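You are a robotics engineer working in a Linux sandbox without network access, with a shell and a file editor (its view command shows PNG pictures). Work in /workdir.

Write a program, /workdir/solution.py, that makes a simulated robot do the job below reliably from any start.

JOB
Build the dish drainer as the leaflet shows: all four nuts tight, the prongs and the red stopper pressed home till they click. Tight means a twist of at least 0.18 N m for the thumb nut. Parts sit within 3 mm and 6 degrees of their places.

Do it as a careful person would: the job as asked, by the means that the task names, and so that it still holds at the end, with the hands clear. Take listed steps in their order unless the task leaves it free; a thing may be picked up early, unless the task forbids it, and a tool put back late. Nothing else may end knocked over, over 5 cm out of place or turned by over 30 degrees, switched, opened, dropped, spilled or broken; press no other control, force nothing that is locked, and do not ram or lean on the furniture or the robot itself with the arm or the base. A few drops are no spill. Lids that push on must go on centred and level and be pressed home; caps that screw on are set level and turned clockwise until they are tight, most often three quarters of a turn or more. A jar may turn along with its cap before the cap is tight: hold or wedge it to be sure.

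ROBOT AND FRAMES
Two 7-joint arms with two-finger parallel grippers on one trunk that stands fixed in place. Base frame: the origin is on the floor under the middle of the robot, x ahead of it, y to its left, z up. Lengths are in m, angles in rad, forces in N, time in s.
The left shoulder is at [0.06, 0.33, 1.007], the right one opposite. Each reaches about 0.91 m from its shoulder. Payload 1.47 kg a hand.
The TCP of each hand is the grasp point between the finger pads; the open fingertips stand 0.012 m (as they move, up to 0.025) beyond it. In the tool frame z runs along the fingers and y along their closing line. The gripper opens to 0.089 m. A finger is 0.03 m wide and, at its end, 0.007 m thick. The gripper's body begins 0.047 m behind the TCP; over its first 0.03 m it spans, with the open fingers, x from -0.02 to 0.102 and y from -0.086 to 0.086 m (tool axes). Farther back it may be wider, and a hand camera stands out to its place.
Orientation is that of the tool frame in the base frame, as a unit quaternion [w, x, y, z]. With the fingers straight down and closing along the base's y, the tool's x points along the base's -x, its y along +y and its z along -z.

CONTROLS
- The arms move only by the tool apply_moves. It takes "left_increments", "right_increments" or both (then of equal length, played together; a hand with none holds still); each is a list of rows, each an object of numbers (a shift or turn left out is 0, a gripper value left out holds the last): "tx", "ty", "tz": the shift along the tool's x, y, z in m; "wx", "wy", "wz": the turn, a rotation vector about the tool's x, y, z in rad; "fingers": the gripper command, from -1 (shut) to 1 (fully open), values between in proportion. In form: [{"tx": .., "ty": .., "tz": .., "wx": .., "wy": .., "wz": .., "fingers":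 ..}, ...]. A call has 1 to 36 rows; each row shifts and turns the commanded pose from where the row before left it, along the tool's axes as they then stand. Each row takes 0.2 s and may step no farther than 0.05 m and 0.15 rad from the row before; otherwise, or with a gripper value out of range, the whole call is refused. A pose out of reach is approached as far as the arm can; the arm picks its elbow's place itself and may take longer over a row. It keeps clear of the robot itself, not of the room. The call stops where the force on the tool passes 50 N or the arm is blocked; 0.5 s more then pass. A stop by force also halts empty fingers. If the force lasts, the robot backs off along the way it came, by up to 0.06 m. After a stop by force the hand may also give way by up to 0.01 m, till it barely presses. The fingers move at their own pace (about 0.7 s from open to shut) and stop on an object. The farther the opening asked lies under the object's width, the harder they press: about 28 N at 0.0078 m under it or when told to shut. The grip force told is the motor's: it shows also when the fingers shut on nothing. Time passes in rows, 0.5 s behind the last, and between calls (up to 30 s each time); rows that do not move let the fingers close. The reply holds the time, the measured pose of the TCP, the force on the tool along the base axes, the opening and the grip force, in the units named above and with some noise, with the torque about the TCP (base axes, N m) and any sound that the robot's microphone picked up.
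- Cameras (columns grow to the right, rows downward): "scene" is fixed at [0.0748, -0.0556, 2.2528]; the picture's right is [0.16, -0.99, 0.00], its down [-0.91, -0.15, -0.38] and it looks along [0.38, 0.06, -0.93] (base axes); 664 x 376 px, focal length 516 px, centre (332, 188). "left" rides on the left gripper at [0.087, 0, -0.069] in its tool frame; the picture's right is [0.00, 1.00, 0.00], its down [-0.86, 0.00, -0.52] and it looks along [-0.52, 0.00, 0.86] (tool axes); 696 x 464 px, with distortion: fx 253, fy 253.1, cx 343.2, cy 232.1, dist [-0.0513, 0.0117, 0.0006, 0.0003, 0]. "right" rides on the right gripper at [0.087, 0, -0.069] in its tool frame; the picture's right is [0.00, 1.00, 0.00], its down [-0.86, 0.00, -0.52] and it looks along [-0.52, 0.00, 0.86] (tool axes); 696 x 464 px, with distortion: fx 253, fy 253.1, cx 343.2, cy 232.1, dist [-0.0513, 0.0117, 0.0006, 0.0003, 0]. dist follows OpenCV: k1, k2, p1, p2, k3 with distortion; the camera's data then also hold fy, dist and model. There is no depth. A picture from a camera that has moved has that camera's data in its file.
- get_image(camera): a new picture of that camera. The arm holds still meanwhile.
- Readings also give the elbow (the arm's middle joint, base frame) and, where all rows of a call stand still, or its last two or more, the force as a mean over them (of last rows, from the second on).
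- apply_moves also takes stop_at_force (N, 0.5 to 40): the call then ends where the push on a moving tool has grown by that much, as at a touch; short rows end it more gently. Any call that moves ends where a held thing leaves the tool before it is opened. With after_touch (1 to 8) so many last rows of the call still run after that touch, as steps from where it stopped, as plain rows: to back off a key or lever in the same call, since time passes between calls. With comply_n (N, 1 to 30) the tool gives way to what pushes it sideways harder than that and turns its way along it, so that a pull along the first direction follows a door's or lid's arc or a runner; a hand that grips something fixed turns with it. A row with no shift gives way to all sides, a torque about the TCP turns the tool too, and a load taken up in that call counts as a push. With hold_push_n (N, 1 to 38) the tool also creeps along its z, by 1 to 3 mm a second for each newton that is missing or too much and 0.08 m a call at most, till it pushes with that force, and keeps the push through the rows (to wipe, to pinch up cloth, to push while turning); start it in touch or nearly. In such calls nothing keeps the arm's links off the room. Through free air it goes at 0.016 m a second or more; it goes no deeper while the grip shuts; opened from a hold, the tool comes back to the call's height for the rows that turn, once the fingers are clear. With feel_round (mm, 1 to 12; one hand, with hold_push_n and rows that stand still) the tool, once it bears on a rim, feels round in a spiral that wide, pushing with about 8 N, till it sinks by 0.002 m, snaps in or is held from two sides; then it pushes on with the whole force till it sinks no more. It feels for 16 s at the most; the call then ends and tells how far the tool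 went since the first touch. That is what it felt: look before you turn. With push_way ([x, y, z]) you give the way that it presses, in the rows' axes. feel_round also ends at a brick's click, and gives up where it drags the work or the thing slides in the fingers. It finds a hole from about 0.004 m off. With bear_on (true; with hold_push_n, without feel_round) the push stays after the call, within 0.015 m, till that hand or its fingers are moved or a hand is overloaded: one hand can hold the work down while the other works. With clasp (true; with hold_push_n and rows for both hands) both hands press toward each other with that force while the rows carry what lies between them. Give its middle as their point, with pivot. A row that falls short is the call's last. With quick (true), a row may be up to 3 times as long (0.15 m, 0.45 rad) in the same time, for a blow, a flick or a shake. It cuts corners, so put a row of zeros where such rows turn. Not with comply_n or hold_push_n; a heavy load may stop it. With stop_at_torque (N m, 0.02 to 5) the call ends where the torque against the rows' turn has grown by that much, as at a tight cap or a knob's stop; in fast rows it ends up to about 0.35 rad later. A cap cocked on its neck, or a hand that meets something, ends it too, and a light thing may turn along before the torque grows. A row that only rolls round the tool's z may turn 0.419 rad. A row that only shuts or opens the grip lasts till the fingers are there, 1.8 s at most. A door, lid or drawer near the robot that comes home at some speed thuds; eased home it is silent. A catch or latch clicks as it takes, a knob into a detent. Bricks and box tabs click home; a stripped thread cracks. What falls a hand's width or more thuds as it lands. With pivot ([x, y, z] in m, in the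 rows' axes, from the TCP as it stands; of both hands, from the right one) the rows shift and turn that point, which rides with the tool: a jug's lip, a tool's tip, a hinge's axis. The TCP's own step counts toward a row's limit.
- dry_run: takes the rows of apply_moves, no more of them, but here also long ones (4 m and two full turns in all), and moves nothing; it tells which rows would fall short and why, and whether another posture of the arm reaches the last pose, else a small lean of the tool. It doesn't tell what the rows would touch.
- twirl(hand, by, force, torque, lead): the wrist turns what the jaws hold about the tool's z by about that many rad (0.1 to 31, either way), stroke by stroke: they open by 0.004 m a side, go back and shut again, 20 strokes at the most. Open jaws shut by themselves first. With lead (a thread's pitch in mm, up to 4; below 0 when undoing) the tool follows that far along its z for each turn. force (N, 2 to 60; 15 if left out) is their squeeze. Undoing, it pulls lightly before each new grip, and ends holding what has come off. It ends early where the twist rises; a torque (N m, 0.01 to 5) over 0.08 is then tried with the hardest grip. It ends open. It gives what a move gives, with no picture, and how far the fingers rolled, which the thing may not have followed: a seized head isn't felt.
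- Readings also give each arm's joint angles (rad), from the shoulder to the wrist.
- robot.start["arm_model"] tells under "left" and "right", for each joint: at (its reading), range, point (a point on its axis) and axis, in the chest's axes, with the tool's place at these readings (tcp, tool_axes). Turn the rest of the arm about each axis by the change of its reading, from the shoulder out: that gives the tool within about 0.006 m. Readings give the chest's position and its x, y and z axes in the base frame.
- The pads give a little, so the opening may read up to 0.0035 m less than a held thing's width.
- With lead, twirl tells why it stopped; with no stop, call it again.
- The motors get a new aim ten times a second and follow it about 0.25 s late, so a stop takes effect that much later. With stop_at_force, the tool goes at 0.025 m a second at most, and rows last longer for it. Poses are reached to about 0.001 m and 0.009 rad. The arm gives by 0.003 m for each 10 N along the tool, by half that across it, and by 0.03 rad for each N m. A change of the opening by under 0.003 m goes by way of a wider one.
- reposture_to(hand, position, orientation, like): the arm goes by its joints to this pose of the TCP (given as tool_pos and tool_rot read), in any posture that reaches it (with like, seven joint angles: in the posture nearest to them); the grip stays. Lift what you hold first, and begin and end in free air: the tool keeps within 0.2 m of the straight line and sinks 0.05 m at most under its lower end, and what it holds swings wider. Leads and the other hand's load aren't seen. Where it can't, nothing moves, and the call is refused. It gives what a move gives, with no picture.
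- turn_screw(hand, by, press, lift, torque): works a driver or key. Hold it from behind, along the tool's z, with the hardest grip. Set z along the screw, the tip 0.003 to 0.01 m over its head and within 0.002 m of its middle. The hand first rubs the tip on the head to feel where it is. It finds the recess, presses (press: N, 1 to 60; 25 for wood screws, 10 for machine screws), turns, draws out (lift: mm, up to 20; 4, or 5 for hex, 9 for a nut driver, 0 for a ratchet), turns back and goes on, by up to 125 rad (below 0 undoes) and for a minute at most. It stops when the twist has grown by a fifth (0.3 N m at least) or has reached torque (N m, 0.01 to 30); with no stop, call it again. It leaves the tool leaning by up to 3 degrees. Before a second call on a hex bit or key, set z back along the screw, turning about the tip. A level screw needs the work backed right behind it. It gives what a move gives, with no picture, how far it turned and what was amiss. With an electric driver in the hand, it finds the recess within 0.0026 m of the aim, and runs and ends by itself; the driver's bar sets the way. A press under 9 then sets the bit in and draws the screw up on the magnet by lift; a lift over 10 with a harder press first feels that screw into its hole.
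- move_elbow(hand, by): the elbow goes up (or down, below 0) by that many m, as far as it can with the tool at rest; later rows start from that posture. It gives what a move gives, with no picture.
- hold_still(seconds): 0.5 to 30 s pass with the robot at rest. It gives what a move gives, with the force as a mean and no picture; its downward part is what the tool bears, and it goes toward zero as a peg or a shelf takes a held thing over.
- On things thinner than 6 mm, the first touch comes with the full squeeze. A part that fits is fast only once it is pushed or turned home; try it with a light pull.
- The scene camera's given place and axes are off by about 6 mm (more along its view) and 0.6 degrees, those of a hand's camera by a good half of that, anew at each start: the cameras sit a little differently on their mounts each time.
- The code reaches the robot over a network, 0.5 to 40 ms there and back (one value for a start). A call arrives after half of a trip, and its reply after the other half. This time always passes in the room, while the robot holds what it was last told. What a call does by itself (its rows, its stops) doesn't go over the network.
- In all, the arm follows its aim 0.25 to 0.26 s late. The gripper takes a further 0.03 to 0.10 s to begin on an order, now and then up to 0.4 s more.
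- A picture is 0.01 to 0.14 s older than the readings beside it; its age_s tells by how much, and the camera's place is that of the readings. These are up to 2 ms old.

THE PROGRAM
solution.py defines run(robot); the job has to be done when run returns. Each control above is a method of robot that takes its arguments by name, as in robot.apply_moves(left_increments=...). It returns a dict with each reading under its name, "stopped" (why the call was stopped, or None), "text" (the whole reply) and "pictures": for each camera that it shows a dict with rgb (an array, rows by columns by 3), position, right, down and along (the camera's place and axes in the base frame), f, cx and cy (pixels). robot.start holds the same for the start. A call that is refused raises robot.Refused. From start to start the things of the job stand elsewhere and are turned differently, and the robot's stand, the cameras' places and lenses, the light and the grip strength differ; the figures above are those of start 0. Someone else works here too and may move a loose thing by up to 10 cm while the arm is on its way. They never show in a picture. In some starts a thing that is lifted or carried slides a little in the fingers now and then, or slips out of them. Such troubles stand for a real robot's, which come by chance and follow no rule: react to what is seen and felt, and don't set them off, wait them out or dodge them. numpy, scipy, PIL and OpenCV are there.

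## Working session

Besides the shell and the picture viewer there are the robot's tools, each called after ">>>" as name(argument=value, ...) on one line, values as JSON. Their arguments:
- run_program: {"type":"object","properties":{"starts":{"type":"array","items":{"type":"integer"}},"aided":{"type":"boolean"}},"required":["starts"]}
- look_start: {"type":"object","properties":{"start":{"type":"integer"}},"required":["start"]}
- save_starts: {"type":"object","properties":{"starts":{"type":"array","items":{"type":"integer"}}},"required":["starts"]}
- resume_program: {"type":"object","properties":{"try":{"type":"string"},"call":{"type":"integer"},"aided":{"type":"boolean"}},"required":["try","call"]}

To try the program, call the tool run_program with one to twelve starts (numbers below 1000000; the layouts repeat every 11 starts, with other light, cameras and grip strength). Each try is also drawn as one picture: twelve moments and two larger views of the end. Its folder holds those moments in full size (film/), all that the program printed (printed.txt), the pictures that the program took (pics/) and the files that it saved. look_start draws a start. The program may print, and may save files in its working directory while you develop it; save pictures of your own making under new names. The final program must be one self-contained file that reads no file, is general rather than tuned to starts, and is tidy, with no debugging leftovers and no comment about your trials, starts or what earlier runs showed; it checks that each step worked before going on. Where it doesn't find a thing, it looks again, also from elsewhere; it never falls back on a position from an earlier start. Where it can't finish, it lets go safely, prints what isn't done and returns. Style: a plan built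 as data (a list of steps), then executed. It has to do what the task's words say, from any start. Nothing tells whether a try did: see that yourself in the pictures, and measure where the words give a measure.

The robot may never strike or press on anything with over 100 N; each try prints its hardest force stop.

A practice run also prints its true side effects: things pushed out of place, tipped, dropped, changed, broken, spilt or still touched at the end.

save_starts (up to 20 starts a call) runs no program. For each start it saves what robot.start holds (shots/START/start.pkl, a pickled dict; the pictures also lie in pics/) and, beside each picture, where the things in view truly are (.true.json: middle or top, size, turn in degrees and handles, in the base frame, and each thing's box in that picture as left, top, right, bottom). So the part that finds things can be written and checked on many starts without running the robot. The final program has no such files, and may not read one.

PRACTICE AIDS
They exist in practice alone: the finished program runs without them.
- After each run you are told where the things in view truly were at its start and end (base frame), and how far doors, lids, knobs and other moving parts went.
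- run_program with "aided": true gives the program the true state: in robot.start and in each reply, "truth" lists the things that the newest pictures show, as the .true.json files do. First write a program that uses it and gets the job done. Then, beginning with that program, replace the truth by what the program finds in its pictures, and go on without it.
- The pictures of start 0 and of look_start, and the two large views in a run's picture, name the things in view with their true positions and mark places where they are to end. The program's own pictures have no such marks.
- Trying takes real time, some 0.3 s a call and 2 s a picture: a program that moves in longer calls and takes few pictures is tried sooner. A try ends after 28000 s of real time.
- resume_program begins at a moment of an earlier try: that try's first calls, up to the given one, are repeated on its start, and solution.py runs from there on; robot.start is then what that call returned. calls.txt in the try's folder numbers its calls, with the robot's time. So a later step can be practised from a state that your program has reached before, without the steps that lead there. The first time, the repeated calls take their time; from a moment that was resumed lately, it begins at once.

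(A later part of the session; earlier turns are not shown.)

```bash
cd /workdir; ls; ls runs | tail -20; wc -l src/*.py; cat src/a_geom.py src/b_view.py src/c_parts.py
```

```text
__pycache__
bak
build.sh
dev
pics
runs
shots
solution.py
src
start0
tmp
018_start179
018_start180
018_start181
018_start182
018_start183
018_start184
018_start185
018_start186
018_start187
019_start188
019_start189
019_start190
019_start191
019_start192
019_start193
019_start194
019_start195
019_start196
019_start197
019_start198
  119 src/a_geom.py
  148 src/b_view.py
  315 src/c_parts.py
  172 src/d_vision.py
  192 src/e_world.py
  190 src/f_arm.py
  173 src/g_plan.py
  510 src/h_job.py
 1819 total
"""Builds the dish drainer in the leaflet's order: rails, nuts, hoops, stopper, cups, prongs."""
from collections import Counter, namedtuple
from contextlib import suppress
from functools import lru_cache
from itertools import product

import cv2
import numpy as np
from scipy.ndimage import map_coordinates
from scipy.spatial.transform import Rotation

# ---------------------------------------------------------------------------- geometry
# A pose is a 4 x 4 matrix. Lengths are in m and angles in rad.

MM = 0.001
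UP = np.array([0.0, 0.0, 1.0])
TABLE = 0.74


def pose(position=(0, 0, 0), rotvec=(0, 0, 0)):
    out = np.eye(4)
    out[:3, :3] = cv2.Rodrigues(np.array(rotvec, float))[0]
    out[:3, 3] = position
    return out


def shift(x=0.0, y=0.0, z=0.0):
    return pose((x, y, z))


def upright(position, yaw=0.0):
    return pose(position, (0, 0, yaw))


def spin(yaw):
    return pose(rotvec=(0, 0, yaw))


def inverse(frame):
    return np.linalg.inv(frame)


def apply(frame, points):
    return np.asarray(points, float) @ frame[:3, :3].T + frame[:3, 3]


def rotvec_of(frame):
    return Rotation.from_matrix(frame[:3, :3]).as_rotvec()


def yaw_of(frame):
    return np.arctan2(frame[1, 0], frame[0, 0])


def tilt_of(frame):
    return np.arccos(np.clip(frame[2, 2], -1, 1))


def wrap(angle):
    return (angle + np.pi) % (2 * np.pi) - np.pi


def norm(vectors):
    return np.linalg.norm(vectors, axis=-1)


def unit(vectors):
    return vectors / np.maximum(norm(vectors), 1e-12)[..., None]


def circle(count):
    angles = np.linspace(0, 2 * np.pi, count, endpoint=False)
    return np.c_[np.cos(angles), np.sin(angles), np.zeros(count)]


def box(xs, ys, zs):
    return np.array([(x, y, z) for x in xs for y in ys for z in zs], float)


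def nudged(frame, step):
    """The pose shifted by step[:3] and turned about its own origin by step[3:], along the base axes."""
    out = pose(rotvec=step[3:6]) @ frame
    out[:3, 3] = frame[:3, 3] + step[:3]
    return out


def difference(goal, start):
    """The step that nudged() needs to take start to goal."""
    return np.r_[goal[:3, 3] - start[:3, 3], rotvec_of(goal @ inverse(start))]


def tool_pose(position, yaw, lean=0.0):
    """Fingers down with the camera on the side yaw; lean swings the fingertips toward that side."""
    return upright(position, yaw) @ pose(rotvec=(0, -lean, 0)) @ pose(rotvec=(np.pi, 0, 0))


# ---------------------------------------------------------------------------- the gripper's shape

FULLY_OPEN = 88.7 * MM
FINGER_HALF_WIDTH = 15.5 * MM


def fingertip(opening):
    """How far the fingertips stand beyond the TCP: they swing on links 55 mm long."""
    return np.sqrt(0.055 ** 2 - (opening / 2 - 0.0089) ** 2) - 0.0297


def finger_blocks(opening):
    """The corners of the fingers and of their links, in tool axes."""
    inner, tip, wide = opening / 2, fingertip(opening), (-FINGER_HALF_WIDTH, FINGER_HALF_WIDTH)
    end = box(wide, (inner, inner + 0.007), [tip])
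    neck = box(wide, (inner, inner + 0.015), [tip - 0.008])
    root = box(wide, (inner, inner + 0.015), [tip - 0.037])
    knuckle = box(wide, (inner, inner + 0.036), [tip - 0.056])
    hinge = box(wide, (0.008, 0.075), [-0.06])
    faces = [end, neck, root, knuckle, hinge]
    return [np.vstack(pair) * [1, side, 1] for pair in zip(faces, faces[1:]) for side in (1, -1)]


# ---------------------------------------------------------------------------- pictures

CAMERA_IN_TOOL = np.array([[0, -0.8562, -0.5167, 0.0868],
                           [1, 0, 0, 0],
                           [0, -0.5167, 0.8562, -0.0693],
                           [0, 0, 0, 1]])
WOOD = np.array([150.0, 105.0, 65.0], np.float32)


class Camera:
    """What is learnt about a hand camera: its offset from its stated place, and its colour balance."""

    def __init__(self):
        self.mount = np.eye(4)
        self.balance = np.ones(3, np.float32)


class View:
    """A picture from a hand camera."""

    def __init__(self, picture, camera, opening):
        self.raw = np.asarray(picture["rgb"])
        self.height, self.width = self.raw.shape[:2]
        axes = np.c_[picture["right"], picture["down"], picture["along"]]
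        self.stated = pose(picture["position"], Rotation.from_matrix(axes).as_rotvec())
        self.lens = np.array([[picture["f"], 0, picture["cx"] - 0.5],
                              [0, picture.get("fy", picture["f"]), picture["cy"] - 0.5],
                              [0, 0, 1.0]])
        self.distortion = np.array(picture.get("dist", np.zeros(5)), float)
        self.camera, self.opening = camera, opening

    @property
    def rgb(self):
        return self.raw * self.camera.balance

    @property
    def frame(self):
        return self.stated @ self.camera.mount

    @property
    def eye(self):
        return self.frame[:3, 3]

    @property
    def tool(self):
        return self.stated @ inverse(CAMERA_IN_TOOL)

    def project(self, points):
        local = apply(inverse(self.frame), points)
        depth = np.maximum(local[..., 2], 1e-3)
        x, y = local[..., 0] / depth, local[..., 1] / depth
        r2 = np.minimum(x * x + y * y, 5.0)
        k1, k2, p1, p2, k3 = self.distortion
        gain = 1 + r2 * (k1 + r2 * (k2 + r2 * k3)) + np.clip(2 * (p1 * y + p2 * x), -0.01, 0.01)
        return np.stack([(x * gain + p2 * r2) * self.lens[0, 0] + self.lens[0, 2],
                         (y * gain + p1 * r2) * self.lens[1, 1] + self.lens[1, 2]], -1)

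    def clear(self, things=(), margin=4):
        """A mask of the pixels that neither the gripper nor any of these things cover."""
        mask = np.pad(np.ones((self.height - 4, self.width - 4), np.uint8), 2)
        mask[int(self.project(apply(self.tool, [0.033, 0, -0.047]))[1]):] = 0
        pieces = [apply(self.tool, block) for block in finger_blocks(self.opening)]
        for piece in pieces + [piece for thing in things for piece in thing.pieces]:
            if ((piece - self.eye) @ self.frame[:3, 2]).min() > 5 * MM:
                hull = cv2.convexHull(self.project(piece).round().astype(np.int32))
                cv2.fillConvexPoly(mask, hull, 0)
                cv2.polylines(mask, [hull], True, 0, 2 * margin)
        return mask


class Grid:
    """Square cells over the table; a map on it has x along its columns and y along its rows."""

    def __init__(self, low, high, cell):
        self.low, self.cell = np.array(low[:2], float), cell
        self.size = 4 * np.ceil((np.array(high[:2]) - self.low) / (4 * cell)).astype(int)
        self.shape = tuple(self.size[::-1])

    def cells(self, points):
        return np.rint((np.asarray(points)[..., :2] - self.low) / self.cell).astype(np.int32)

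    def points(self, cells, z):
        flat = self.low + self.cell * np.asarray(cells, float)
        return np.concatenate([flat, np.full(flat.shape[:-1] + (1,), z)], -1)

    def read(self, layer, points):
        cells = np.clip(self.cells(points), 0, self.size - 1)
        return layer[cells[..., 1], cells[..., 0]]

    def overhead(self, view, image, z):
        """The image laid flat on the plane at height z; it is zero where the view doesn't show that plane."""
        points = self.points(np.dstack(np.meshgrid(*(np.arange(1.5, count, 4) for count in self.size))), z)
        pixels = cv2.resize(view.project(points).astype(np.float32), None, fx=4, fy=4)
        return cv2.remap(image, np.clip(pixels, -9, 9999), None, cv2.INTER_LINEAR)


def sample(image, pixels, order=1):
    return map_coordinates(image, [pixels[..., 1], pixels[..., 0]], order=order)


def hull_outline(view, pieces, spacing=2.5):
    """Points on the outline of a union of convex point sets, and their outward directions in the picture."""
    hulls = []
    for piece in pieces:
        pixels = view.project(piece)
        order = cv2.convexHull(pixels.astype(np.float32), returnPoints=False)[:, 0]
        along = np.roll(pixels[order], -1, 0) - pixels[order]
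        hulls.append((piece[order], pixels[order], norm(along), unit(along)[:, ::-1] * [1, -1]))
    points, outward = [], []
    for index, (corners, _, lengths, normals) in enumerate(hulls):
        ends = np.cumsum(lengths)
        stations = np.linspace(0, ends[-1], int(np.clip(ends[-1] / spacing, 1, 200)), endpoint=False)
        side = np.searchsorted(ends, stations)
        rest = ((ends[side] - stations) / np.maximum(lengths[side], 1e-9))[:, None]
        spots = corners[side] * rest + np.roll(corners, -1, 0)[side] * (1 - rest)
        probes = view.project(spots) + 1.5 * normals[side]
        keep = np.ones(len(spots), bool)
        for other, (_, pixels, _, others) in enumerate(hulls):
            if other != index:
                keep &= (probes @ others.T - (pixels * others).sum(1)).max(1) > 0
        points.append(spots[keep])
        outward.append(normals[side][keep])
    return np.vstack(points), np.vstack(outward)


def edge_outline(view, points, tangents, normals):
    """The same for given edges, each with its direction and its outward side in space."""
    pixels = view.project(points)
    across = unit(view.project(points + 1e-4 * tangents) - pixels)[:, ::-1] * [1, -1]
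    side = np.sign(((view.project(points + 1e-4 * normals) - pixels) * across).sum(1))
    return points, across * side[:, None]


def find_edges(image, clear, pixels, outward, reach):
    """For each outline point: how far out (px) the image falls most steeply, how steeply, and whether it shows."""
    offsets = np.arange(-reach - 1.5, reach + 1.6, 0.5)
    probes = pixels[:, None] + offsets[:, None] * outward[:, None]
    profile, shown = sample(image, probes), sample(clear, probes, 0) > 0
    shown, offsets = shown[:, :-4] & shown[:, 4:], offsets[2:-2]
    fall = (profile[:, :-4] - profile[:, 4:]) * shown
    peak = (fall[:, 1:-1] >= fall[:, :-2]) & (fall[:, 1:-1] >= fall[:, 2:]) & shown[:, :-2] & shown[:, 2:]
    best = 1 + np.argmax(fall[:, 1:-1] * peak * (1 - 0.5 * (offsets[1:-1] / reach) ** 2), 1)
    rows = np.arange(len(best))
    before, here, after = fall[rows, best - 1], fall[rows, best], fall[rows, best + 1]
    found = offsets[best] + 0.25 * np.clip((after - before) / np.maximum(2 * here - before - after, 1e-6), -1, 1)
    return found, np.where(peak[rows, best - 1], here, 0), shown[:, len(offsets) // 2]


# ---------------------------------------------------------------------------- the parts
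# A part's frame has its origin in the middle of its foot and z up as it stands in the drainer.

SHALLOW_GRIPS = np.array([0, 3.5, 6, 10]) * MM


def chroma(rgb):
    return np.log((rgb[..., ::2] + 6) / (rgb[..., 1:2] + 6))


def likeness(rgb, colour, tolerance):
    """Near 1 where a pixel has the hue and saturation of colour, whatever its brightness."""
    return np.exp(-((chroma(rgb) - chroma(np.float32(colour))) ** 2).sum(-1) / (2 * tolerance ** 2))


def darkness(rgb, size):
    """Near 1 on dark patches that are less than size pixels wide."""
    level = np.log(rgb[..., 0] + 10)
    return np.minimum(cv2.morphologyEx(level, cv2.MORPH_BLACKHAT, np.ones((size, size), np.uint8)), 1)


def paleness(rgb):
    """1 on grey or white, 0 on wood."""
    return np.clip((0.6 - np.log((rgb[..., 0] + 6) / (rgb[..., 2] + 6))) / 0.25, 0, 1)


def ring_edge(centre, radius, side=1):
    """Points, directions and normals along a level circle; the normals point in if side is -1."""
    spokes = circle(max(10, int(2 * np.pi * radius / (2.5 * MM))))
    return np.array([np.add(centre, radius * spokes), np.cross(UP, spokes), side * spokes])


def straight_edge(start, end, normal):
    points = np.linspace(start, end, int(norm(np.subtract(end, start)) / (4 * MM)))
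    return np.array(np.broadcast_arrays(points, unit(points[1] - points[0]), np.array(normal, float)))


def placed_edges(view, frame, edges):
    return edge_outline(view, apply(frame, edges[0]), *(edges[1:] @ frame[:3, :3].T))


class Kind:
    """A kind of thing.

    pieces are convex point sets that make up its body, and period is the turn after which it looks the same. About its
    x axis it stands at one of the angles stands, and lies near one of falls after a fall. Along its outline the picture
    drops in channel; evidence() is high at its inside probes and low at its outside ones. It meets its seat at the
    height entry, is in place once it is less than slack over it, and then sits near one of the poses slants. play is
    how exactly a grip fixes its pose; a small part shows too little of itself to be measured anew after it has slid."""

    period, cell, count, least_score, least_match, sure_match = 2 * np.pi, 2 * MM, 1, 0.25, 0.55, 0.65
    stands, perch, spread = (0.0,), 0.0, np.array([4 * MM, 4 * MM, 0, 0, 0, 0.05])
    leans, banks, offsets, rises = (0.0, 0.15, -0.15, 0.3, -0.3, 0.45, -0.45, 0.6), (0.0,), (0.0,), (0.0,)
    gap, slack, slants, press, clicks, small = 10 * MM, 3 * MM, [pose()], 12, False, False
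    play = np.array([1.5 * MM, 0.7 * MM, 1 * MM, 0.005, 0.01, 0.003])

    def grips(self, fallen):
        """The ways to hold it: how awkward each is, and the tool's pose in the part's frame."""
        for lean, bank, offset, rise in product(self.leans, self.banks, self.offsets, self.rises):
            level = rise + max(self.grip_height, min(2.5 * MM + FINGER_HALF_WIDTH * abs(np.sin(lean)), 11 * MM))
            uncovered = max(level - offset * np.tan(lean) - self.grip_height, 0) if self.small else 0
            if not self.small or self.grip_height + uncovered < 12 * MM + rise / 5:
                tips = pose((offset, 0, level), (bank, 0, 0)) @ tool_pose((0, 0, 0), 0, lean)
                yield (2.5 * abs(lean) + 0.4 * bool(offset) + 30 * abs(offset) + 100 * uncovered + (350 * rise) ** 2,
                       tips @ shift(z=self.grip_depth - fingertip(self.width)))

    def outlines(self, view, frame):
        return [(self.channel, *hull_outline(view, [apply(frame, piece) for piece in self.pieces]))]


class Base(Kind):
    name, cell, channel, least_match = "base", 4 * MM, (0, 0.3, 0.7), 0.5
    half = np.array([170, 120]) * MM
    floor, rim_top, post_top, stud_top, ring_top, drain_top, peg_top = np.array([8, 20, 20, 49, 17, 16, 21]) * MM
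    studs = np.array([(-146, 82), (74, 82), (-146, -28), (74, -28)]) * MM
    rails = studs.reshape(2, 2, 2).mean(1)
    rings = np.array([(127, 72), (127, -10)]) * MM
    pegs = np.array([(40, -86), (-40, -86), (-120, -86)]) * MM
    drain = np.array([127, -86]) * MM

    def __init__(self):
        self.pieces = [box(*np.outer(self.half, (-1, 1)), (0, self.floor))]
        edges, inside, outside = [], [], []
        for out in circle(4):
            along = np.cross(UP, out)
            middle = out * np.r_[self.half, 0] + self.rim_top * UP
            ends = middle + np.outer((-1, 1), along * np.r_[self.half, 0])
            short = ends + np.outer((20 * MM, -20 * MM), along)
            edges += [straight_edge(*short, out), straight_edge(*(short - 3 * MM * out), -out)]
            inside.append(np.linspace(*short, 7) - 10 * MM * out)
            outside.append(np.linspace(*short, 7) + 10 * MM * out)
            wall = np.vstack([ends, ends - 3 * MM * out])
            self.pieces.append(np.vstack([wall, wall * [1, 1, 0]]))
        rounds = [(ring, self.ring_top, 31.6, 28.1) for ring in self.rings] + [(self.drain, self.drain_top, 11.7, 8.1)]
        for centre, top, outer, inner in rounds:
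            edges += [ring_edge((*centre, top), outer * MM), ring_edge((*centre, top), inner * MM, -1)]
        rounds += [(stud, top, radius, 0) for stud in self.studs for top, radius in ((self.post_top, 11), (self.stud_top, 3))]
        rounds += [(peg, self.peg_top, 3.5, 0) for peg in self.pegs]
        for centre, top, outer, _ in rounds:
            self.pieces.append(np.vstack([circle(16) * outer * MM + (*centre, z) for z in (0, top)]))
        self.edges, self.inside, self.outside = np.hstack(edges), np.vstack(inside), np.vstack(outside)

    def evidence(self, rgb):
        return paleness(rgb)

    def outlines(self, view, frame):
        return [(self.channel, *placed_edges(view, frame, self.edges))]


class Leaflet(Kind):
    """Its origin is the middle of its lower edge, and it leans back toward +x."""

    name, cell, channel, least_score = "leaflet", 4 * MM, (0, 0, 1), 0.5
    half_width, length, slope = 0.21, 0.297, np.array([0.5, 0, 0.866])

    def __init__(self):
        rungs = [box([0], (-self.half_width, self.half_width), [0]) + rise * self.slope
                 for rise in np.linspace(0, self.length, 25)]
        self.pieces = [np.vstack(pair) for pair in zip(rungs, rungs[1:])]
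        self.edges = np.hstack([straight_edge(*rungs[0], -self.slope),
                                straight_edge(rungs[0][0], rungs[12][0], (0, -1, 0)),
                                straight_edge(rungs[0][1], rungs[12][1], (0, 1, 0))])
        points, _, normals = self.edges[:, ::8]
        self.inside, self.outside = points - 14 * MM * normals, points + 14 * MM * normals

    def evidence(self, rgb):
        return paleness(rgb)

    def outlines(self, view, frame):
        return [(self.channel, *placed_edges(view, frame, self.edges))]


class Rail(Kind):
    name, count, period, channel, least_score = "rail", 2, np.pi, (-1, 0, 0), 0.15
    length, width, height, entry, slack, grip_height, grip_depth = np.array([250, 22, 16, 29, 24, 3, 0]) * MM
    offsets, rises, press, falls = np.array([0, 30, -30, 60, -60]) * MM, SHALLOW_GRIPS, 0, (0.0,)
    holes, hole_radius = np.array([-75, -45, -15, 15, 45, 75]) * MM, 2.9 * MM

    def __init__(self):
        self.pieces = [box((-self.length / 2, self.length / 2), (-self.width / 2, self.width / 2), (0, self.height))]
        self.inside = box(np.r_[-110 * MM, self.holes, 110 * MM], [0], [self.height])
        self.outside = (self.inside[1:] + self.inside[:-1]) / 2
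        self.edges = np.hstack([ring_edge(centre, self.hole_radius) for centre in self.inside])

    def evidence(self, rgb):
        return darkness(rgb, 17)

    def outlines(self, view, frame):
        return [(self.channel, *placed_edges(view, frame, self.edges)),
                ((0.7, 0, -1), *hull_outline(view, [apply(frame, self.pieces[0])]))]


class Sockets(Kind):
    """The holes for the hoops in both rails, in the base's frame."""

    name, channel, spread = "sockets", Rail.channel, np.array([1 * MM, 1 * MM, 0, 0, 0, 0.005])

    def __init__(self):
        centres = box(Base.rails[0, 0] + Rail.holes, Base.rails[:, 1], [Base.post_top + Rail.height])
        self.edges = np.hstack([ring_edge(centre, Rail.hole_radius) for centre in centres])

    def outlines(self, view, frame):
        return [(self.channel, *placed_edges(view, frame, self.edges))]


class Hoop(Kind):
    name, count, period, channel = "hoop", 6, np.pi, (-1, 0, 0)
    half_span, top, bend, width, height = np.array([55, 85.3, 25.5, 4.6, 87.6]) * MM
    entry, slack, gap, grip_height, grip_depth = np.array([13, 4, 7, 85.3, 12]) * MM
    leans, banks, press = (0.0, 0.15, -0.15, 0.3, 0.45, 0.6), (0.3, -0.3), 0
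    play = np.array([1.5 * MM, 0.7 * MM, 1 * MM, 0.02, 0.01, 0.003])
    stands, perch, falls = (-0.06, 0.06), 0.7 * MM, (0.0, 0.5, 1.0, 1.4, np.pi / 2)
    spread = np.array([4 * MM, 4 * MM, 0, 0.04, 0, 0.05])
    slants = [pose((0, 7 * MM * tilt, 0), (tilt, 0, 0)) for tilt in np.linspace(-0.14, 0.14, 7)]

    def __init__(self):
        knee = np.array([self.half_span, 0, self.top - self.bend])
        arc = knee + self.bend * (circle(32)[:8, [0, 2, 1]] - [1, 0, 0])
        side = np.vstack([np.linspace([self.half_span, 0, 0], knee, 12, endpoint=False), arc,
                          np.linspace([self.half_span - self.bend, 0, self.top], [2.5 * MM, 0, self.top], 6)])
        self.wire = np.vstack([side, side[::-1] * [-1, 1, 1]])
        ball = np.vstack([np.eye(3), -np.eye(3)]) * self.width / 2
        joints = self.wire[[0, 12, 15, 17, 20, 31, 34, 36, 39, 51]]
        self.pieces = [np.vstack([start + ball, end + ball]) for start, end in zip(joints, joints[1:])]
        self.inside = self.wire[[5, 11, 16, 20, 23, 28, 31, 35, 40, 46]]
        self.outside = np.vstack([self.inside[3:7] + (0, side * 10 * MM, 0) for side in (-1, 1)])

    def evidence(self, rgb):
        return darkness(rgb, 17)

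    def outlines(self, view, frame):
        wire = apply(frame, self.wire[1:-1])
        along = unit(np.gradient(wire, axis=0))
        aside = unit(np.cross(along, wire - view.eye))
        return [(self.channel, *edge_outline(view, wire + side * self.width / 2, along, side)) for side in (aside, -aside)]


class Turned(Kind):
    """A round part, whose profiles give (height, radius) pairs in mm for each of its pieces."""

    period, offsets, falls = 0.0, np.array([0, 8, -8]) * MM, (0.0, 1.0, np.pi / 2)

    def __init__(self):
        self.pieces = [np.vstack([circle(32) * radius + z * UP for z, radius in profile]) * MM
                       for profile in self.profiles]
        spokes = np.vstack([circle(4) * 0.3 * self.width, [0, 0, 0]])
        self.inside = np.vstack([spokes + share * self.height * UP for share in (0.25, 0.9)])
        self.outside = circle(12) * (np.vstack(self.pieces)[:, 0].max() + 9 * MM)

    def grips(self, fallen):
        if not fallen:
            return super().grips(fallen)
        waist = max(self.grip_height - self.grip_depth, 10 * MM) * UP
        return [(0.0, tool_pose(waist, 0, lean) @ shift(z=4 * MM * (abs(np.cos(lean)) < 0.4) - fingertip(self.width)))
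                for lean in np.arange(-3, 3.1, 0.125)]

    def evidence(self, rgb):
        return likeness(rgb, self.colour, 0.1 + 0.25 * norm(chroma(np.float32(self.colour))))


class Nut(Turned):
    name, count, colour, channel, least_match, sure_match = "nut", 4, (38, 36, 35), (-1, 0, 0), 0.5, 0.75
    profiles = [[(0, 9), (4.3, 9)], [(4.3, 12.7), (16, 12.7)]]
    width, height, entry, slack, grip_height, grip_depth = np.array([26, 16, 13, 9.5, 3, 0]) * MM
    small, press, rises, stands, falls = True, 0, SHALLOW_GRIPS, (0.0, np.pi), (0.0, np.pi / 2, np.pi)
    slants = [shift(z=rise * MM) for rise in (0, 3, 6)]

    def evidence(self, rgb):
        return darkness(rgb, 91) * likeness(rgb, self.colour, 0.3)


class Stopper(Turned):
    name, colour, channel, least_match, sure_match = "stopper", (149, 43, 30), (0.5, -1, 0), 0.45, 0.85
    profiles = [[(0, 7.5), (7, 7.5)], [(7, 12), (14, 12), (16, 11.6)]]
    width, height, entry, grip_height, grip_depth = np.array([24, 16, 7, 7.5, 0]) * MM
    small, clicks, rises, stands, falls = True, True, SHALLOW_GRIPS, (0.0, np.pi), (0.0, 0.95, np.pi / 2, np.pi)


class GreenCup(Turned):
    name, colour, channel = "green cup", (53, 73, 54), (-1, 1, 0)
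    profiles = [[(0, 27), (88, 27)]]
    width, height, entry, slack, grip_height, grip_depth = np.array([54, 88, 9, 4, 68, 14]) * MM


class PinkCup(GreenCup):
    name, colour, channel = "pink cup", (110, 52, 53), (0.5, -1, 0.5)


class Prong(Turned):
    name, count, colour, channel, clicks = "prong", 3, (39, 62, 50), (-1, 0.5, 0.3), True
    profiles = [[(0, 14), (4, 14)], [(4, 7.5), (81, 6.6), (85, 4.8), (87, 1)]]
    width, height, entry, grip_height, grip_depth = np.array([15, 87, 13, 66, 14]) * MM


BASE, LEAFLET, SOCKETS = Base(), Leaflet(), Sockets()
PARTS = RAIL, HOOP, GREEN_CUP, PINK_CUP, PRONG, STOPPER, NUT = \
    Rail(), Hoop(), GreenCup(), PinkCup(), Prong(), Stopper(), Nut()
RAIL_TOP = BASE.post_top + RAIL.height

# Each part's pose in the base's frame, in the leaflet's order.
SEATS = {kind: [upright((*place, height), np.pi / 2 * (kind is HOOP)) for place in places] for kind, places, height in [
    (RAIL, BASE.rails, BASE.post_top),
    (NUT, BASE.studs, RAIL_TOP),
    (HOOP, [BASE.rails.mean(0) + (hole, 0) for hole in RAIL.holes], RAIL_TOP - HOOP.entry),
    (STOPPER, [BASE.drain], BASE.drain_top - STOPPER.entry),
    (GREEN_CUP, BASE.rings[:1], BASE.floor),
    (PINK_CUP, BASE.rings[1:], BASE.floor),
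    (PRONG, BASE.pegs, BASE.floor)]}


class Thing:
    """A thing as last seen. match is the share of its outline that showed.

    Once it is built in, seat is its place and slant its pose there."""

    def __init__(self, kind, frame, score=0.0):
        self.kind, self.frame, self.score = kind, frame, score
        self.match, self.examined = 0.0, False
        self.seat, self.slant, self.tight = None, pose(), False

    @property
    def position(self):
        return self.frame[:3, 3]

    @property
    def middle(self):
        return apply(self.frame, self.kind.inside.mean(0))

    @property
    def fallen(self):
        return tilt_of(self.frame) > 0.35

    @property
    def pieces(self):
        return [apply(self.frame @ self.slant, piece) for piece in self.kind.pieces]

    @property
    def bottom(self):
        return np.vstack(self.pieces)[:, 2].min()

    @property
    def footprint(self):
        return cv2.convexHull(np.vstack(self.pieces)[:, :2].astype(np.float32))[:, 0]

    def adopt(self, sighting):
        """Takes the pose of a new sighting, without swapping ends."""
        swapped = self.kind.period == np.pi and self.frame[:3, 0] @ sighting.frame[:3, 0] < 0
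        self.frame, self.match = sighting.frame @ spin(np.pi * swapped), sighting.match

    def overlaps(self, other):
        shared = cv2.intersectConvexConvex(self.footprint / MM, other.footprint / MM)[0]
        smaller = min(cv2.contourArea(thing.footprint / MM) for thing in (self, other))
        return shared > 0.3 * smaller or norm(self.position - other.position) < 15 * MM
```

```bash
cd /workdir; cat src/d_vision.py src/e_world.py
```

```text
# ---------------------------------------------------------------------------- finding things

WORK_AREA = ((0.12, -0.8), (1.1, 0.8))
WIDE_REACHES = (8, 8, 6, 4, 3, 2, 2)
SEAT_SPREAD = np.array([1.5 * MM, 1.5 * MM, 1 * MM, 0.03, 0.03, 0.01])
MOUNT_SPREAD = np.array([3 * MM, 3 * MM, 5 * MM, 0.005, 0.005, 0.005])


def balance_colours(camera, views):
    """Scales the colours so that the table top looks the same in any light."""
    samples = np.vstack([Grid(view.eye - 0.3, view.eye + 0.3, 6 * MM)
                        .overhead(view, view.raw * view.clear()[..., None], TABLE).reshape(-1, 3) for view in views])
    samples = samples[samples.min(1) > 15].astype(np.float32)
    warmth = np.log(samples[:, 0] / samples[:, 2])
    typical = np.percentile(warmth, 85)
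    for _ in range(5):
        wooden = np.abs(warmth - typical) < 0.15
        typical = np.median(warmth[wooden])
    camera.balance = WOOD / np.median(samples[wooden], 0)


def slopes(view, points, outward, about):
    """How far out (px) each outline point goes for a unit shift or turn along the axes of the frame about."""
    axes, arms = about[:3, :3].T, points - about[:3, 3]
    motions = np.concatenate([np.broadcast_to(axes[:, None], (3,) + arms.shape), np.cross(axes[:, None], arms)])
    return ((view.project(points + 1e-5 * motions) - view.project(points)) * outward).sum(2).T / 1e-5


def fit(thing, views, spread=None, about=None, reaches=(6, 5, 4, 3, 2, 2), hidden_by=(), cameras=()):
    """Moves a thing until its outline lies on edges, and notes in thing.match how much of it does where it is lit.

    spread is how far it may be expected to shift and turn along the axes of the frame about. The mounts of the
    given cameras are corrected along with it."""
    spread = thing.kind.spread if spread is None else spread
    about = upright(thing.position, yaw_of(thing.frame)) if about is None else about
    relative, masks, images = inverse(about) @ thing.frame, [view.clear(hidden_by) for view in views], {}
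    scale = np.concatenate([spread] + [MOUNT_SPREAD] * len(cameras))
    state = np.concatenate([np.zeros(6)] + [difference(camera.mount, np.eye(4)) / MOUNT_SPREAD for camera in cameras])
    for reach in reaches:
        stiffness, pull, matched, counted = np.eye(len(state)), -state, 0, 0
        for view, mask in zip(views, masks):
            for channel, points, outward in thing.kind.outlines(view, thing.frame):
                if (view, channel) not in images:
                    images[view, channel] = view.rgb @ np.float32(channel)
                pixels = view.project(points)
                found, fall, shown = find_edges(images[view, channel], mask, pixels, outward, reach)
                rows = np.zeros((len(points), len(state)))
                rows[:, :6] = slopes(view, points, outward, about)
                if view.camera in cameras:
                    first = 6 + 6 * cameras.index(view.camera)
                    rows[:, first:first + 6] = -slopes(view, points, outward, view.frame)
                rows *= scale
                weights = shown * np.clip(fall / 20, 0, 1) ** 2 / (1 + (4 * found / reach) ** 2)
                stiffness, pull = stiffness + rows.T * weights @ rows, pull + rows.T @ (weights * found)
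                if channel == thing.kind.channel:
                    tolerance = max(1.0, 0.2 / norm(view.eye - points.mean(0)))
                    hits = shown * (fall > 6) * np.clip(1.5 - np.abs(found) / tolerance, 0, 1)
                    lit = shown & (sample(view.raw[..., 0], pixels + 4 * outward) * view.camera.balance[0] > 40)
                    matched, counted = matched + hits.sum(), counted + np.maximum(hits, lit).sum()
        state = state + np.linalg.solve(stiffness, pull)
        steps = [pose(step[:3], step[3:]) for step in (state * scale).reshape(-1, 6)]
        thing.frame = about @ steps[0] @ relative
        for camera, step in zip(cameras, steps[1:]):
            camera.mount = step
    thing.match = matched / max(counted, 15)
    return thing


def sighted(thing, views):
    """The thing as the views show it, close to where it was."""
    return fit(Thing(thing.kind, thing.frame), views, 0.4 * thing.kind.spread)


def shows_seated(thing, view):
    """Whether the view shows a part in its seat; if so, notes how it sits there."""
    sightings = []
    for slant in [pose()] if thing.tight else thing.kind.slants:
        wanted = Thing(thing.kind, thing.frame @ slant)
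        sighting = fit(Thing(thing.kind, wanted.frame), [view], SEAT_SPREAD)
        if sighting.match > 0.5 and norm(sighting.middle - wanted.middle) < 3 * MM \
                and tilt_of(inverse(wanted.frame) @ sighting.frame) < 0.06:
            sightings.append(sighting)
    if sightings:
        thing.slant = inverse(thing.frame) @ max(sightings, key=lambda sighting: sighting.match).frame
    return bool(sightings)


def evidence_maps(kind, views, grid, heights, hidden_by=()):
    """For each height, a map of how much its points look like the kind, going by all the views together."""
    images = []
    for view in views:
        shown = view.clear(hidden_by).astype(np.float32)
        images.append(np.dstack([kind.evidence(view.rgb) * shown, shown]).astype(np.float32))
    for z in heights:
        total, seen = cv2.split(sum(grid.overhead(view, image, z) for view, image in zip(views, images)))
        yield cv2.GaussianBlur(total / np.maximum(seen, 1.5), (0, 0), 0.7)


def sweep(kind, views, area, floor, count, tilt=0.0):
    """The likeliest things of a kind that stand within the area."""
    stance = pose(rotvec=(tilt, 0, 0))
    stance[2, 3] = kind.perch - Thing(kind, stance).bottom
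    probes = apply(stance, np.vstack([kind.inside, kind.outside]))
    signs = np.r_[np.full(len(kind.inside), 1 / len(kind.inside)), np.full(len(kind.outside), -1 / len(kind.outside))]
    margin = int(norm(probes[:, :2]).max() / kind.cell) + 2
    grid = Grid(np.subtract(area[0], margin * kind.cell), np.add(area[1], margin * kind.cell), kind.cell)
    heights, levels = np.unique(np.rint(probes[:, 2] / kind.cell), return_inverse=True)
    layers = list(evidence_maps(kind, views, grid, floor + heights * kind.cell))
    yaws = np.linspace(0, kind.period, 1 + int(kind.period * margin / 2), endpoint=False)
    rows, columns = np.subtract(grid.shape, 2 * margin)
    peaks = []
    for yaw in yaws:
        score = np.zeros((rows, columns), np.float32)
        offsets = margin + np.rint(apply(spin(yaw), probes)[:, :2] / kind.cell).astype(int)
        for (u, v), level, sign in zip(offsets, levels, signs):
            score = cv2.scaleAdd(layers[level][v:v + rows, u:u + columns], sign, score)
        tops = np.argwhere((score > kind.least_score) & (score >= cv2.dilate(score, np.ones((7, 7), np.uint8))))
        peaks += [(score[v, u], u + margin, v + margin, yaw) for v, u in tops]
    chosen = []
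    for score, u, v, yaw in sorted(peaks, reverse=True)[:1500]:
        thing = Thing(kind, upright(grid.points((u, v), floor), yaw) @ stance, score)
        if all(norm(thing.position - other.position) > 6 * kind.cell or 0.4 < abs(yaw - turn) < kind.period - 0.4
               for other, turn in chosen) and sum(thing.overlaps(other) for other, _ in chosen) < 2:
            chosen.append((thing, yaw))
        if len(chosen) == count:
            break
    return [thing for thing, _ in chosen]


def hunt(kind, views, area, hidden_by):
    """The same for things that may lie any way: random poses, the best of which are varied again and again."""
    random, grid, middle = np.random.default_rng(0), Grid(*area, 3 * MM), kind.inside.mean(0)
    volume = np.array(list(evidence_maps(kind, views, grid, TABLE + grid.cell * np.arange(40), hidden_by))).T

    def rate(centres, turns):
        inside, outside = (map_coordinates(volume, (centres[:, None] + (probes - middle) @ turns.inv().as_matrix()).T
                                           / grid.cell, order=1) for probes in (kind.inside, kind.outside))
        return inside.mean(0) - 0.5 * inside.std(0) - outside.mean(0)

    trials, odds = 150000, volume.ravel().astype(float) ** 6 + 1e-12
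    cells = np.transpose(np.unravel_index(random.choice(volume.size, trials, p=odds / odds.sum()), volume.shape))
    angles = np.c_[random.choice(kind.falls, trials), np.zeros(trials), random.uniform(0, 2 * np.pi, trials)]
    turns = Rotation.from_euler("xyz", random.normal(angles, 0.15))
    centres = grid.cell * cells - turns.apply(random.choice(kind.inside, trials) - middle)
    scores = rate(centres, turns)
    for size in np.geomspace(20000, 1000, 24).astype(int):
        best = np.argsort(-scores)[:size]
        centres, turns, scores = centres[best], turns[best], scores[best]
        steps = random.normal(0, 1.2 * MM, (2, size, 3))
        steps[1] /= norm(kind.inside - middle).max()
        steps *= (rate(centres + steps[0], Rotation.from_rotvec(steps[1]) * turns) > scores)[:, None]
        centres, turns = centres + steps[0], Rotation.from_rotvec(steps[1]) * turns
        scores = rate(centres, turns)
    chosen = []
    for index in np.argsort(-scores):
        frame = pose(centres[index] + (*grid.low, TABLE), turns[index].as_rotvec()) @ shift(*-middle)
        thing = Thing(kind, frame, scores[index])
        if thing.score > kind.least_score and all(norm(thing.middle - other.middle) > 15 * MM or not kind.small
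                                                  and frame[:3, 2] @ other.frame[:3, 2] < 0.9 for other in chosen):
            chosen.append(thing)
    if not kind.small:
        return chosen[:30]
    return [Thing(kind, upright(thing.middle, yaw) @ pose(rotvec=(tilt, 0, 0)) @ shift(*-middle), thing.score)
            for thing in chosen[:4] for tilt in kind.falls for yaw in np.arange(8 if tilt % np.pi else 1) * np.pi / 4]


def nearest_views(thing, views, count=5):
    probes = apply(thing.frame, thing.kind.inside)
    showing = [view for view in views if sample(view.clear(), view.project(probes), 0).mean() > 0.4]
    return sorted(showing, key=lambda view: norm(view.eye - thing.position))[:count]


# ---------------------------------------------------------------------------- what stands on the table

TRAY_FLOOR, TRAY_RIM, HOLDER_TOP = TABLE + np.array([4, 12.5, 26]) * MM
FALLEN_SPREAD = np.array([4 * MM, 4 * MM, 4 * MM, 0.15, 0.15, 0.15])
MARGINS = np.array([0, 2, 4, 8, 14]) * MM


def disc(radius):
    return cv2.getStructuringElement(cv2.MORPH_ELLIPSE, (2 * int(round(radius)) + 1,) * 2)


def patches(mask, width):
    """The outlines of the patches in a mask that are at least so many cells wide."""
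    mask = cv2.morphologyEx(mask.astype(np.uint8), cv2.MORPH_OPEN, np.ones((width, width), np.uint8))
    return [outline[:, 0] for outline in cv2.findContours(mask, cv2.RETR_EXTERNAL, cv2.CHAIN_APPROX_NONE)[0]]


def around(point, distance):
    return point[:2] - distance, point[:2] + distance


def distinct(candidates, others=()):
    """The clearest of the candidates that overlap neither each other nor the others."""
    found = []
    for thing in sorted(candidates, key=lambda candidate: -candidate.match * min(candidate.score, 0.7) ** 0.3):
        if thing.match > thing.kind.least_match and not any(thing.overlaps(other) for other in [*others, *found]):
            found.append(thing)
    return found


class World:
    """The things that have been seen, and maps of the table: floor bears things, ground adds rims and walls."""

    def __init__(self):
        self.grid = Grid((0.0, -0.9), (1.2, 0.9), 2 * MM)
        self.base, self.leaflet, self.parts = None, None, []
        self.table = np.ones(self.grid.shape, np.uint8)
        self.floor = np.full(self.grid.shape, (TABLE + TRAY_FLOOR) / 2, np.float32)
        self.ground = self.floor.copy()

    @property
    def things(self):
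        return [thing for thing in (self.base, self.leaflet) if thing] + self.parts

    @property
    def wall(self):
        """The y of the table's right edge, where the wall is."""
        return self.grid.low[1] + self.grid.cell * self.table.any(1).argmax()

    def loose(self, kind):
        return [thing for thing in self.parts if thing.kind is kind and thing.seat is None]

    def missing(self, kind):
        return kind.count - sum(thing.kind is kind for thing in self.parts)

    def seated(self, seat):
        return next((thing for thing in self.parts if thing.seat is seat), None)

    def move_base(self, frame):
        self.base.frame = frame
        for thing in self.parts:
            if thing.seat is not None:
                thing.frame = frame @ thing.seat

    def floor_at(self, point):
        if np.all(np.abs(apply(inverse(self.base.frame), point)[:2]) < BASE.half):
            return TABLE + BASE.floor
        return float(self.grid.read(self.floor, point))

    def behind_leaflet(self, point):
        x, y, _ = apply(inverse(self.leaflet.frame), point)
        return x > 0 and abs(y) < LEAFLET.half_width

    def paint(self, layer, points, value):
        cells = ((points[:, :2] - self.grid.low) / self.grid.cell * 16).round().astype(np.int32)
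        cv2.fillConvexPoly(layer, cv2.convexHull(cells), float(value), shift=4)

    def note_bump(self, points):
        """Raises the ground under points that have met something unseen."""
        layer = np.zeros_like(self.ground)
        self.paint(layer, points, points[:, 2].min())
        self.ground = np.maximum(self.ground, layer)

    def map_table(self, views):
        """Tells the table from the trays on it and the space around it, by where wood shows."""
        layers = []
        for view in views:
            rgb, clear = view.rgb, view.clear(self.things, 3)
            wood = (likeness(rgb, WOOD, 0.16) > 0.5) & (rgb[..., 0] > 50)
            layers.append(self.grid.overhead(view, np.dstack([wood * clear, clear]).astype(np.float32), TRAY_RIM))
        wooden, seen = cv2.split(sum(layers))
        bare = patches(wooden > np.maximum(0.7 * seen, 1.5), 9)
        middle = self.grid.cells(self.base.position)
        corners = np.vstack([patch for patch in bare if norm(patch - middle).min() * self.grid.cell < 0.58])
        self.table[:] = 0
        cv2.fillConvexPoly(self.table, cv2.boxPoints(cv2.minAreaRect(corners)).round().astype(np.int32), 1)
        distances = [cv2.distanceTransform(1 - known.astype(np.uint8), cv2.DIST_L2, 3)
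                     for known in (wooden > 0.9, (wooden <= 0.9) & (seen > 1.5))]
        covered, trays = (distances[1] < distances[0]) * self.table, np.zeros_like(self.table)
        for thing in (self.base, self.leaflet):
            self.paint(covered, 1.05 * thing.footprint - 0.05 * thing.footprint.mean(0), 0)
        for patch in patches(covered, 45):
            if not self.behind_leaflet(self.grid.points(patch.mean(0), TABLE)):
                cv2.fillConvexPoly(trays, cv2.convexHull(patch), 1)
        self.floor[:] = np.where(cv2.erode(trays, disc(4)), TRAY_FLOOR, TABLE)
        self.ground[:] = np.where(trays > cv2.erode(trays, disc(2)), TRAY_RIM, self.floor)
        for hoop in self.loose(HOOP):
            for foot in HOOP.wire[[0, -1]]:
                self.paint(self.ground, apply(hoop.frame, foot + box((-11, 11), (-22, 22), [0]) * MM), HOLDER_TOP)
        rows = np.flatnonzero(self.table.any(1))
        self.ground[:rows[0] + 20] = self.ground[rows[-1] + 20:] = TABLE + 1

    def heights(self, without=()):
        """A map of how high everything but these things reaches."""
        layer = np.zeros_like(self.ground)
        pieces = [piece for thing in self.things if thing not in without for piece in thing.pieces]
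        for piece in sorted(pieces, key=lambda points: points[:, 2].max()):
            self.paint(layer, piece, piece[:, 2].max())
        return np.maximum(layer, self.ground)

    def obstacles(self, without=()):
        """That map, widened by each of the MARGINS in turn."""
        layer = self.heights(without)
        return np.dstack([cv2.dilate(layer, disc(margin / self.grid.cell)) for margin in MARGINS])

    def room(self, obstacles, points):
        """How many of the MARGINS these points keep; 0 means that they touch something."""
        return int(np.all(points[:, 2:] > self.grid.read(obstacles, points), 0).sum())

    def plausible(self, thing):
        return (self.grid.read(self.table, thing.footprint).any() and not self.behind_leaflet(thing.position)
                and (thing.kind is not NUT or norm(apply(inverse(self.base.frame), thing.middle)[:2] - BASE.drain) > 15 * MM))

    def spot(self, kind, views, area, wanted):
        """The loose things of a kind that the views show within the area, the clearest first.

        A free pose always fits a little better than a standing one, so it has to win by a margin."""
        others = [thing for thing in self.parts if thing.seat is not None or (thing.kind is not kind and thing.match)]
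        standing = [thing for tilt, floor in product(kind.stands, (TABLE, TRAY_FLOOR))
                    for thing in sweep(kind, views, area, floor, kind.count + 5, tilt)]
        for thing in filter(self.plausible, standing):
            thing.frame[2, 3] += self.floor_at(thing.position) + kind.perch - thing.bottom
            fit(thing, nearest_views(thing, views), reaches=WIDE_REACHES)
        found = distinct(standing, others)
        sure = [thing for thing in found if thing.match > kind.sure_match]
        if len(sure) < wanted:
            fallen = hunt(kind, views, area, others + sure)
            for thing in filter(self.plausible, fallen):
                fit(thing, nearest_views(thing, views), FALLEN_SPREAD, upright(thing.middle), WIDE_REACHES)
                sunk, level = thing.bottom < TABLE - 3 * MM, abs(thing.frame[2, 2]) > 0.94
                thing.match -= 1 if sunk else 0.2 if level else 0.1
            found = sure + distinct([thing for thing in found + fallen
                                     if all(norm(thing.middle - other.middle) > 12 * MM for other in others + sure)])
        return found[:kind.count]

    def check_seats(self, views):
        """Finds missing parts that have settled into their seats by themselves."""
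        for kind, seats in SEATS.items():
            for seat in seats:
                thing = Thing(kind, self.base.frame @ seat)
                if self.missing(kind) and not kind.clicks and not self.seated(seat) \
                        and sum(shows_seated(thing, view) for view in views) > len(views) / 2:
                    thing.seat = seat
                    self.parts.append(thing)

    def update(self, views, area, kinds=PARTS):
        """Brings the loose parts within the area up to date. One that doesn't show keeps its place, with no match."""
        nearby = [thing for thing in self.parts if np.all((area[0] < thing.middle[:2]) & (thing.middle[:2] < area[1]))]
        for thing in nearby:
            if thing.seat is None and sighted(thing, nearest_views(thing, views)).match < thing.kind.least_match:
                thing.match = 0.0
        for kind in kinds:
            known, missing = self.loose(kind), self.missing(kind)
            if not missing and all(thing.match for thing in known):
                continue
            lost = [thing for thing in known if not thing.match or thing in nearby]
            for thing in lost:
                thing.match = 0.0
            strangers = []
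            for new in self.spot(kind, views, area, missing + len(lost)):
                old = next((thing for thing in known if norm(thing.middle - new.middle) < 12 * MM), None)
                if old:
                    old.adopt(new)
                else:
                    strangers.append(new)
            for new in strangers:
                lost = [thing for thing in lost if not thing.match]
                if missing:
                    self.parts.append(new)
                    missing -= 1
                elif lost:
                    min(lost, key=lambda thing: norm(thing.position - new.position)).adopt(new)
```

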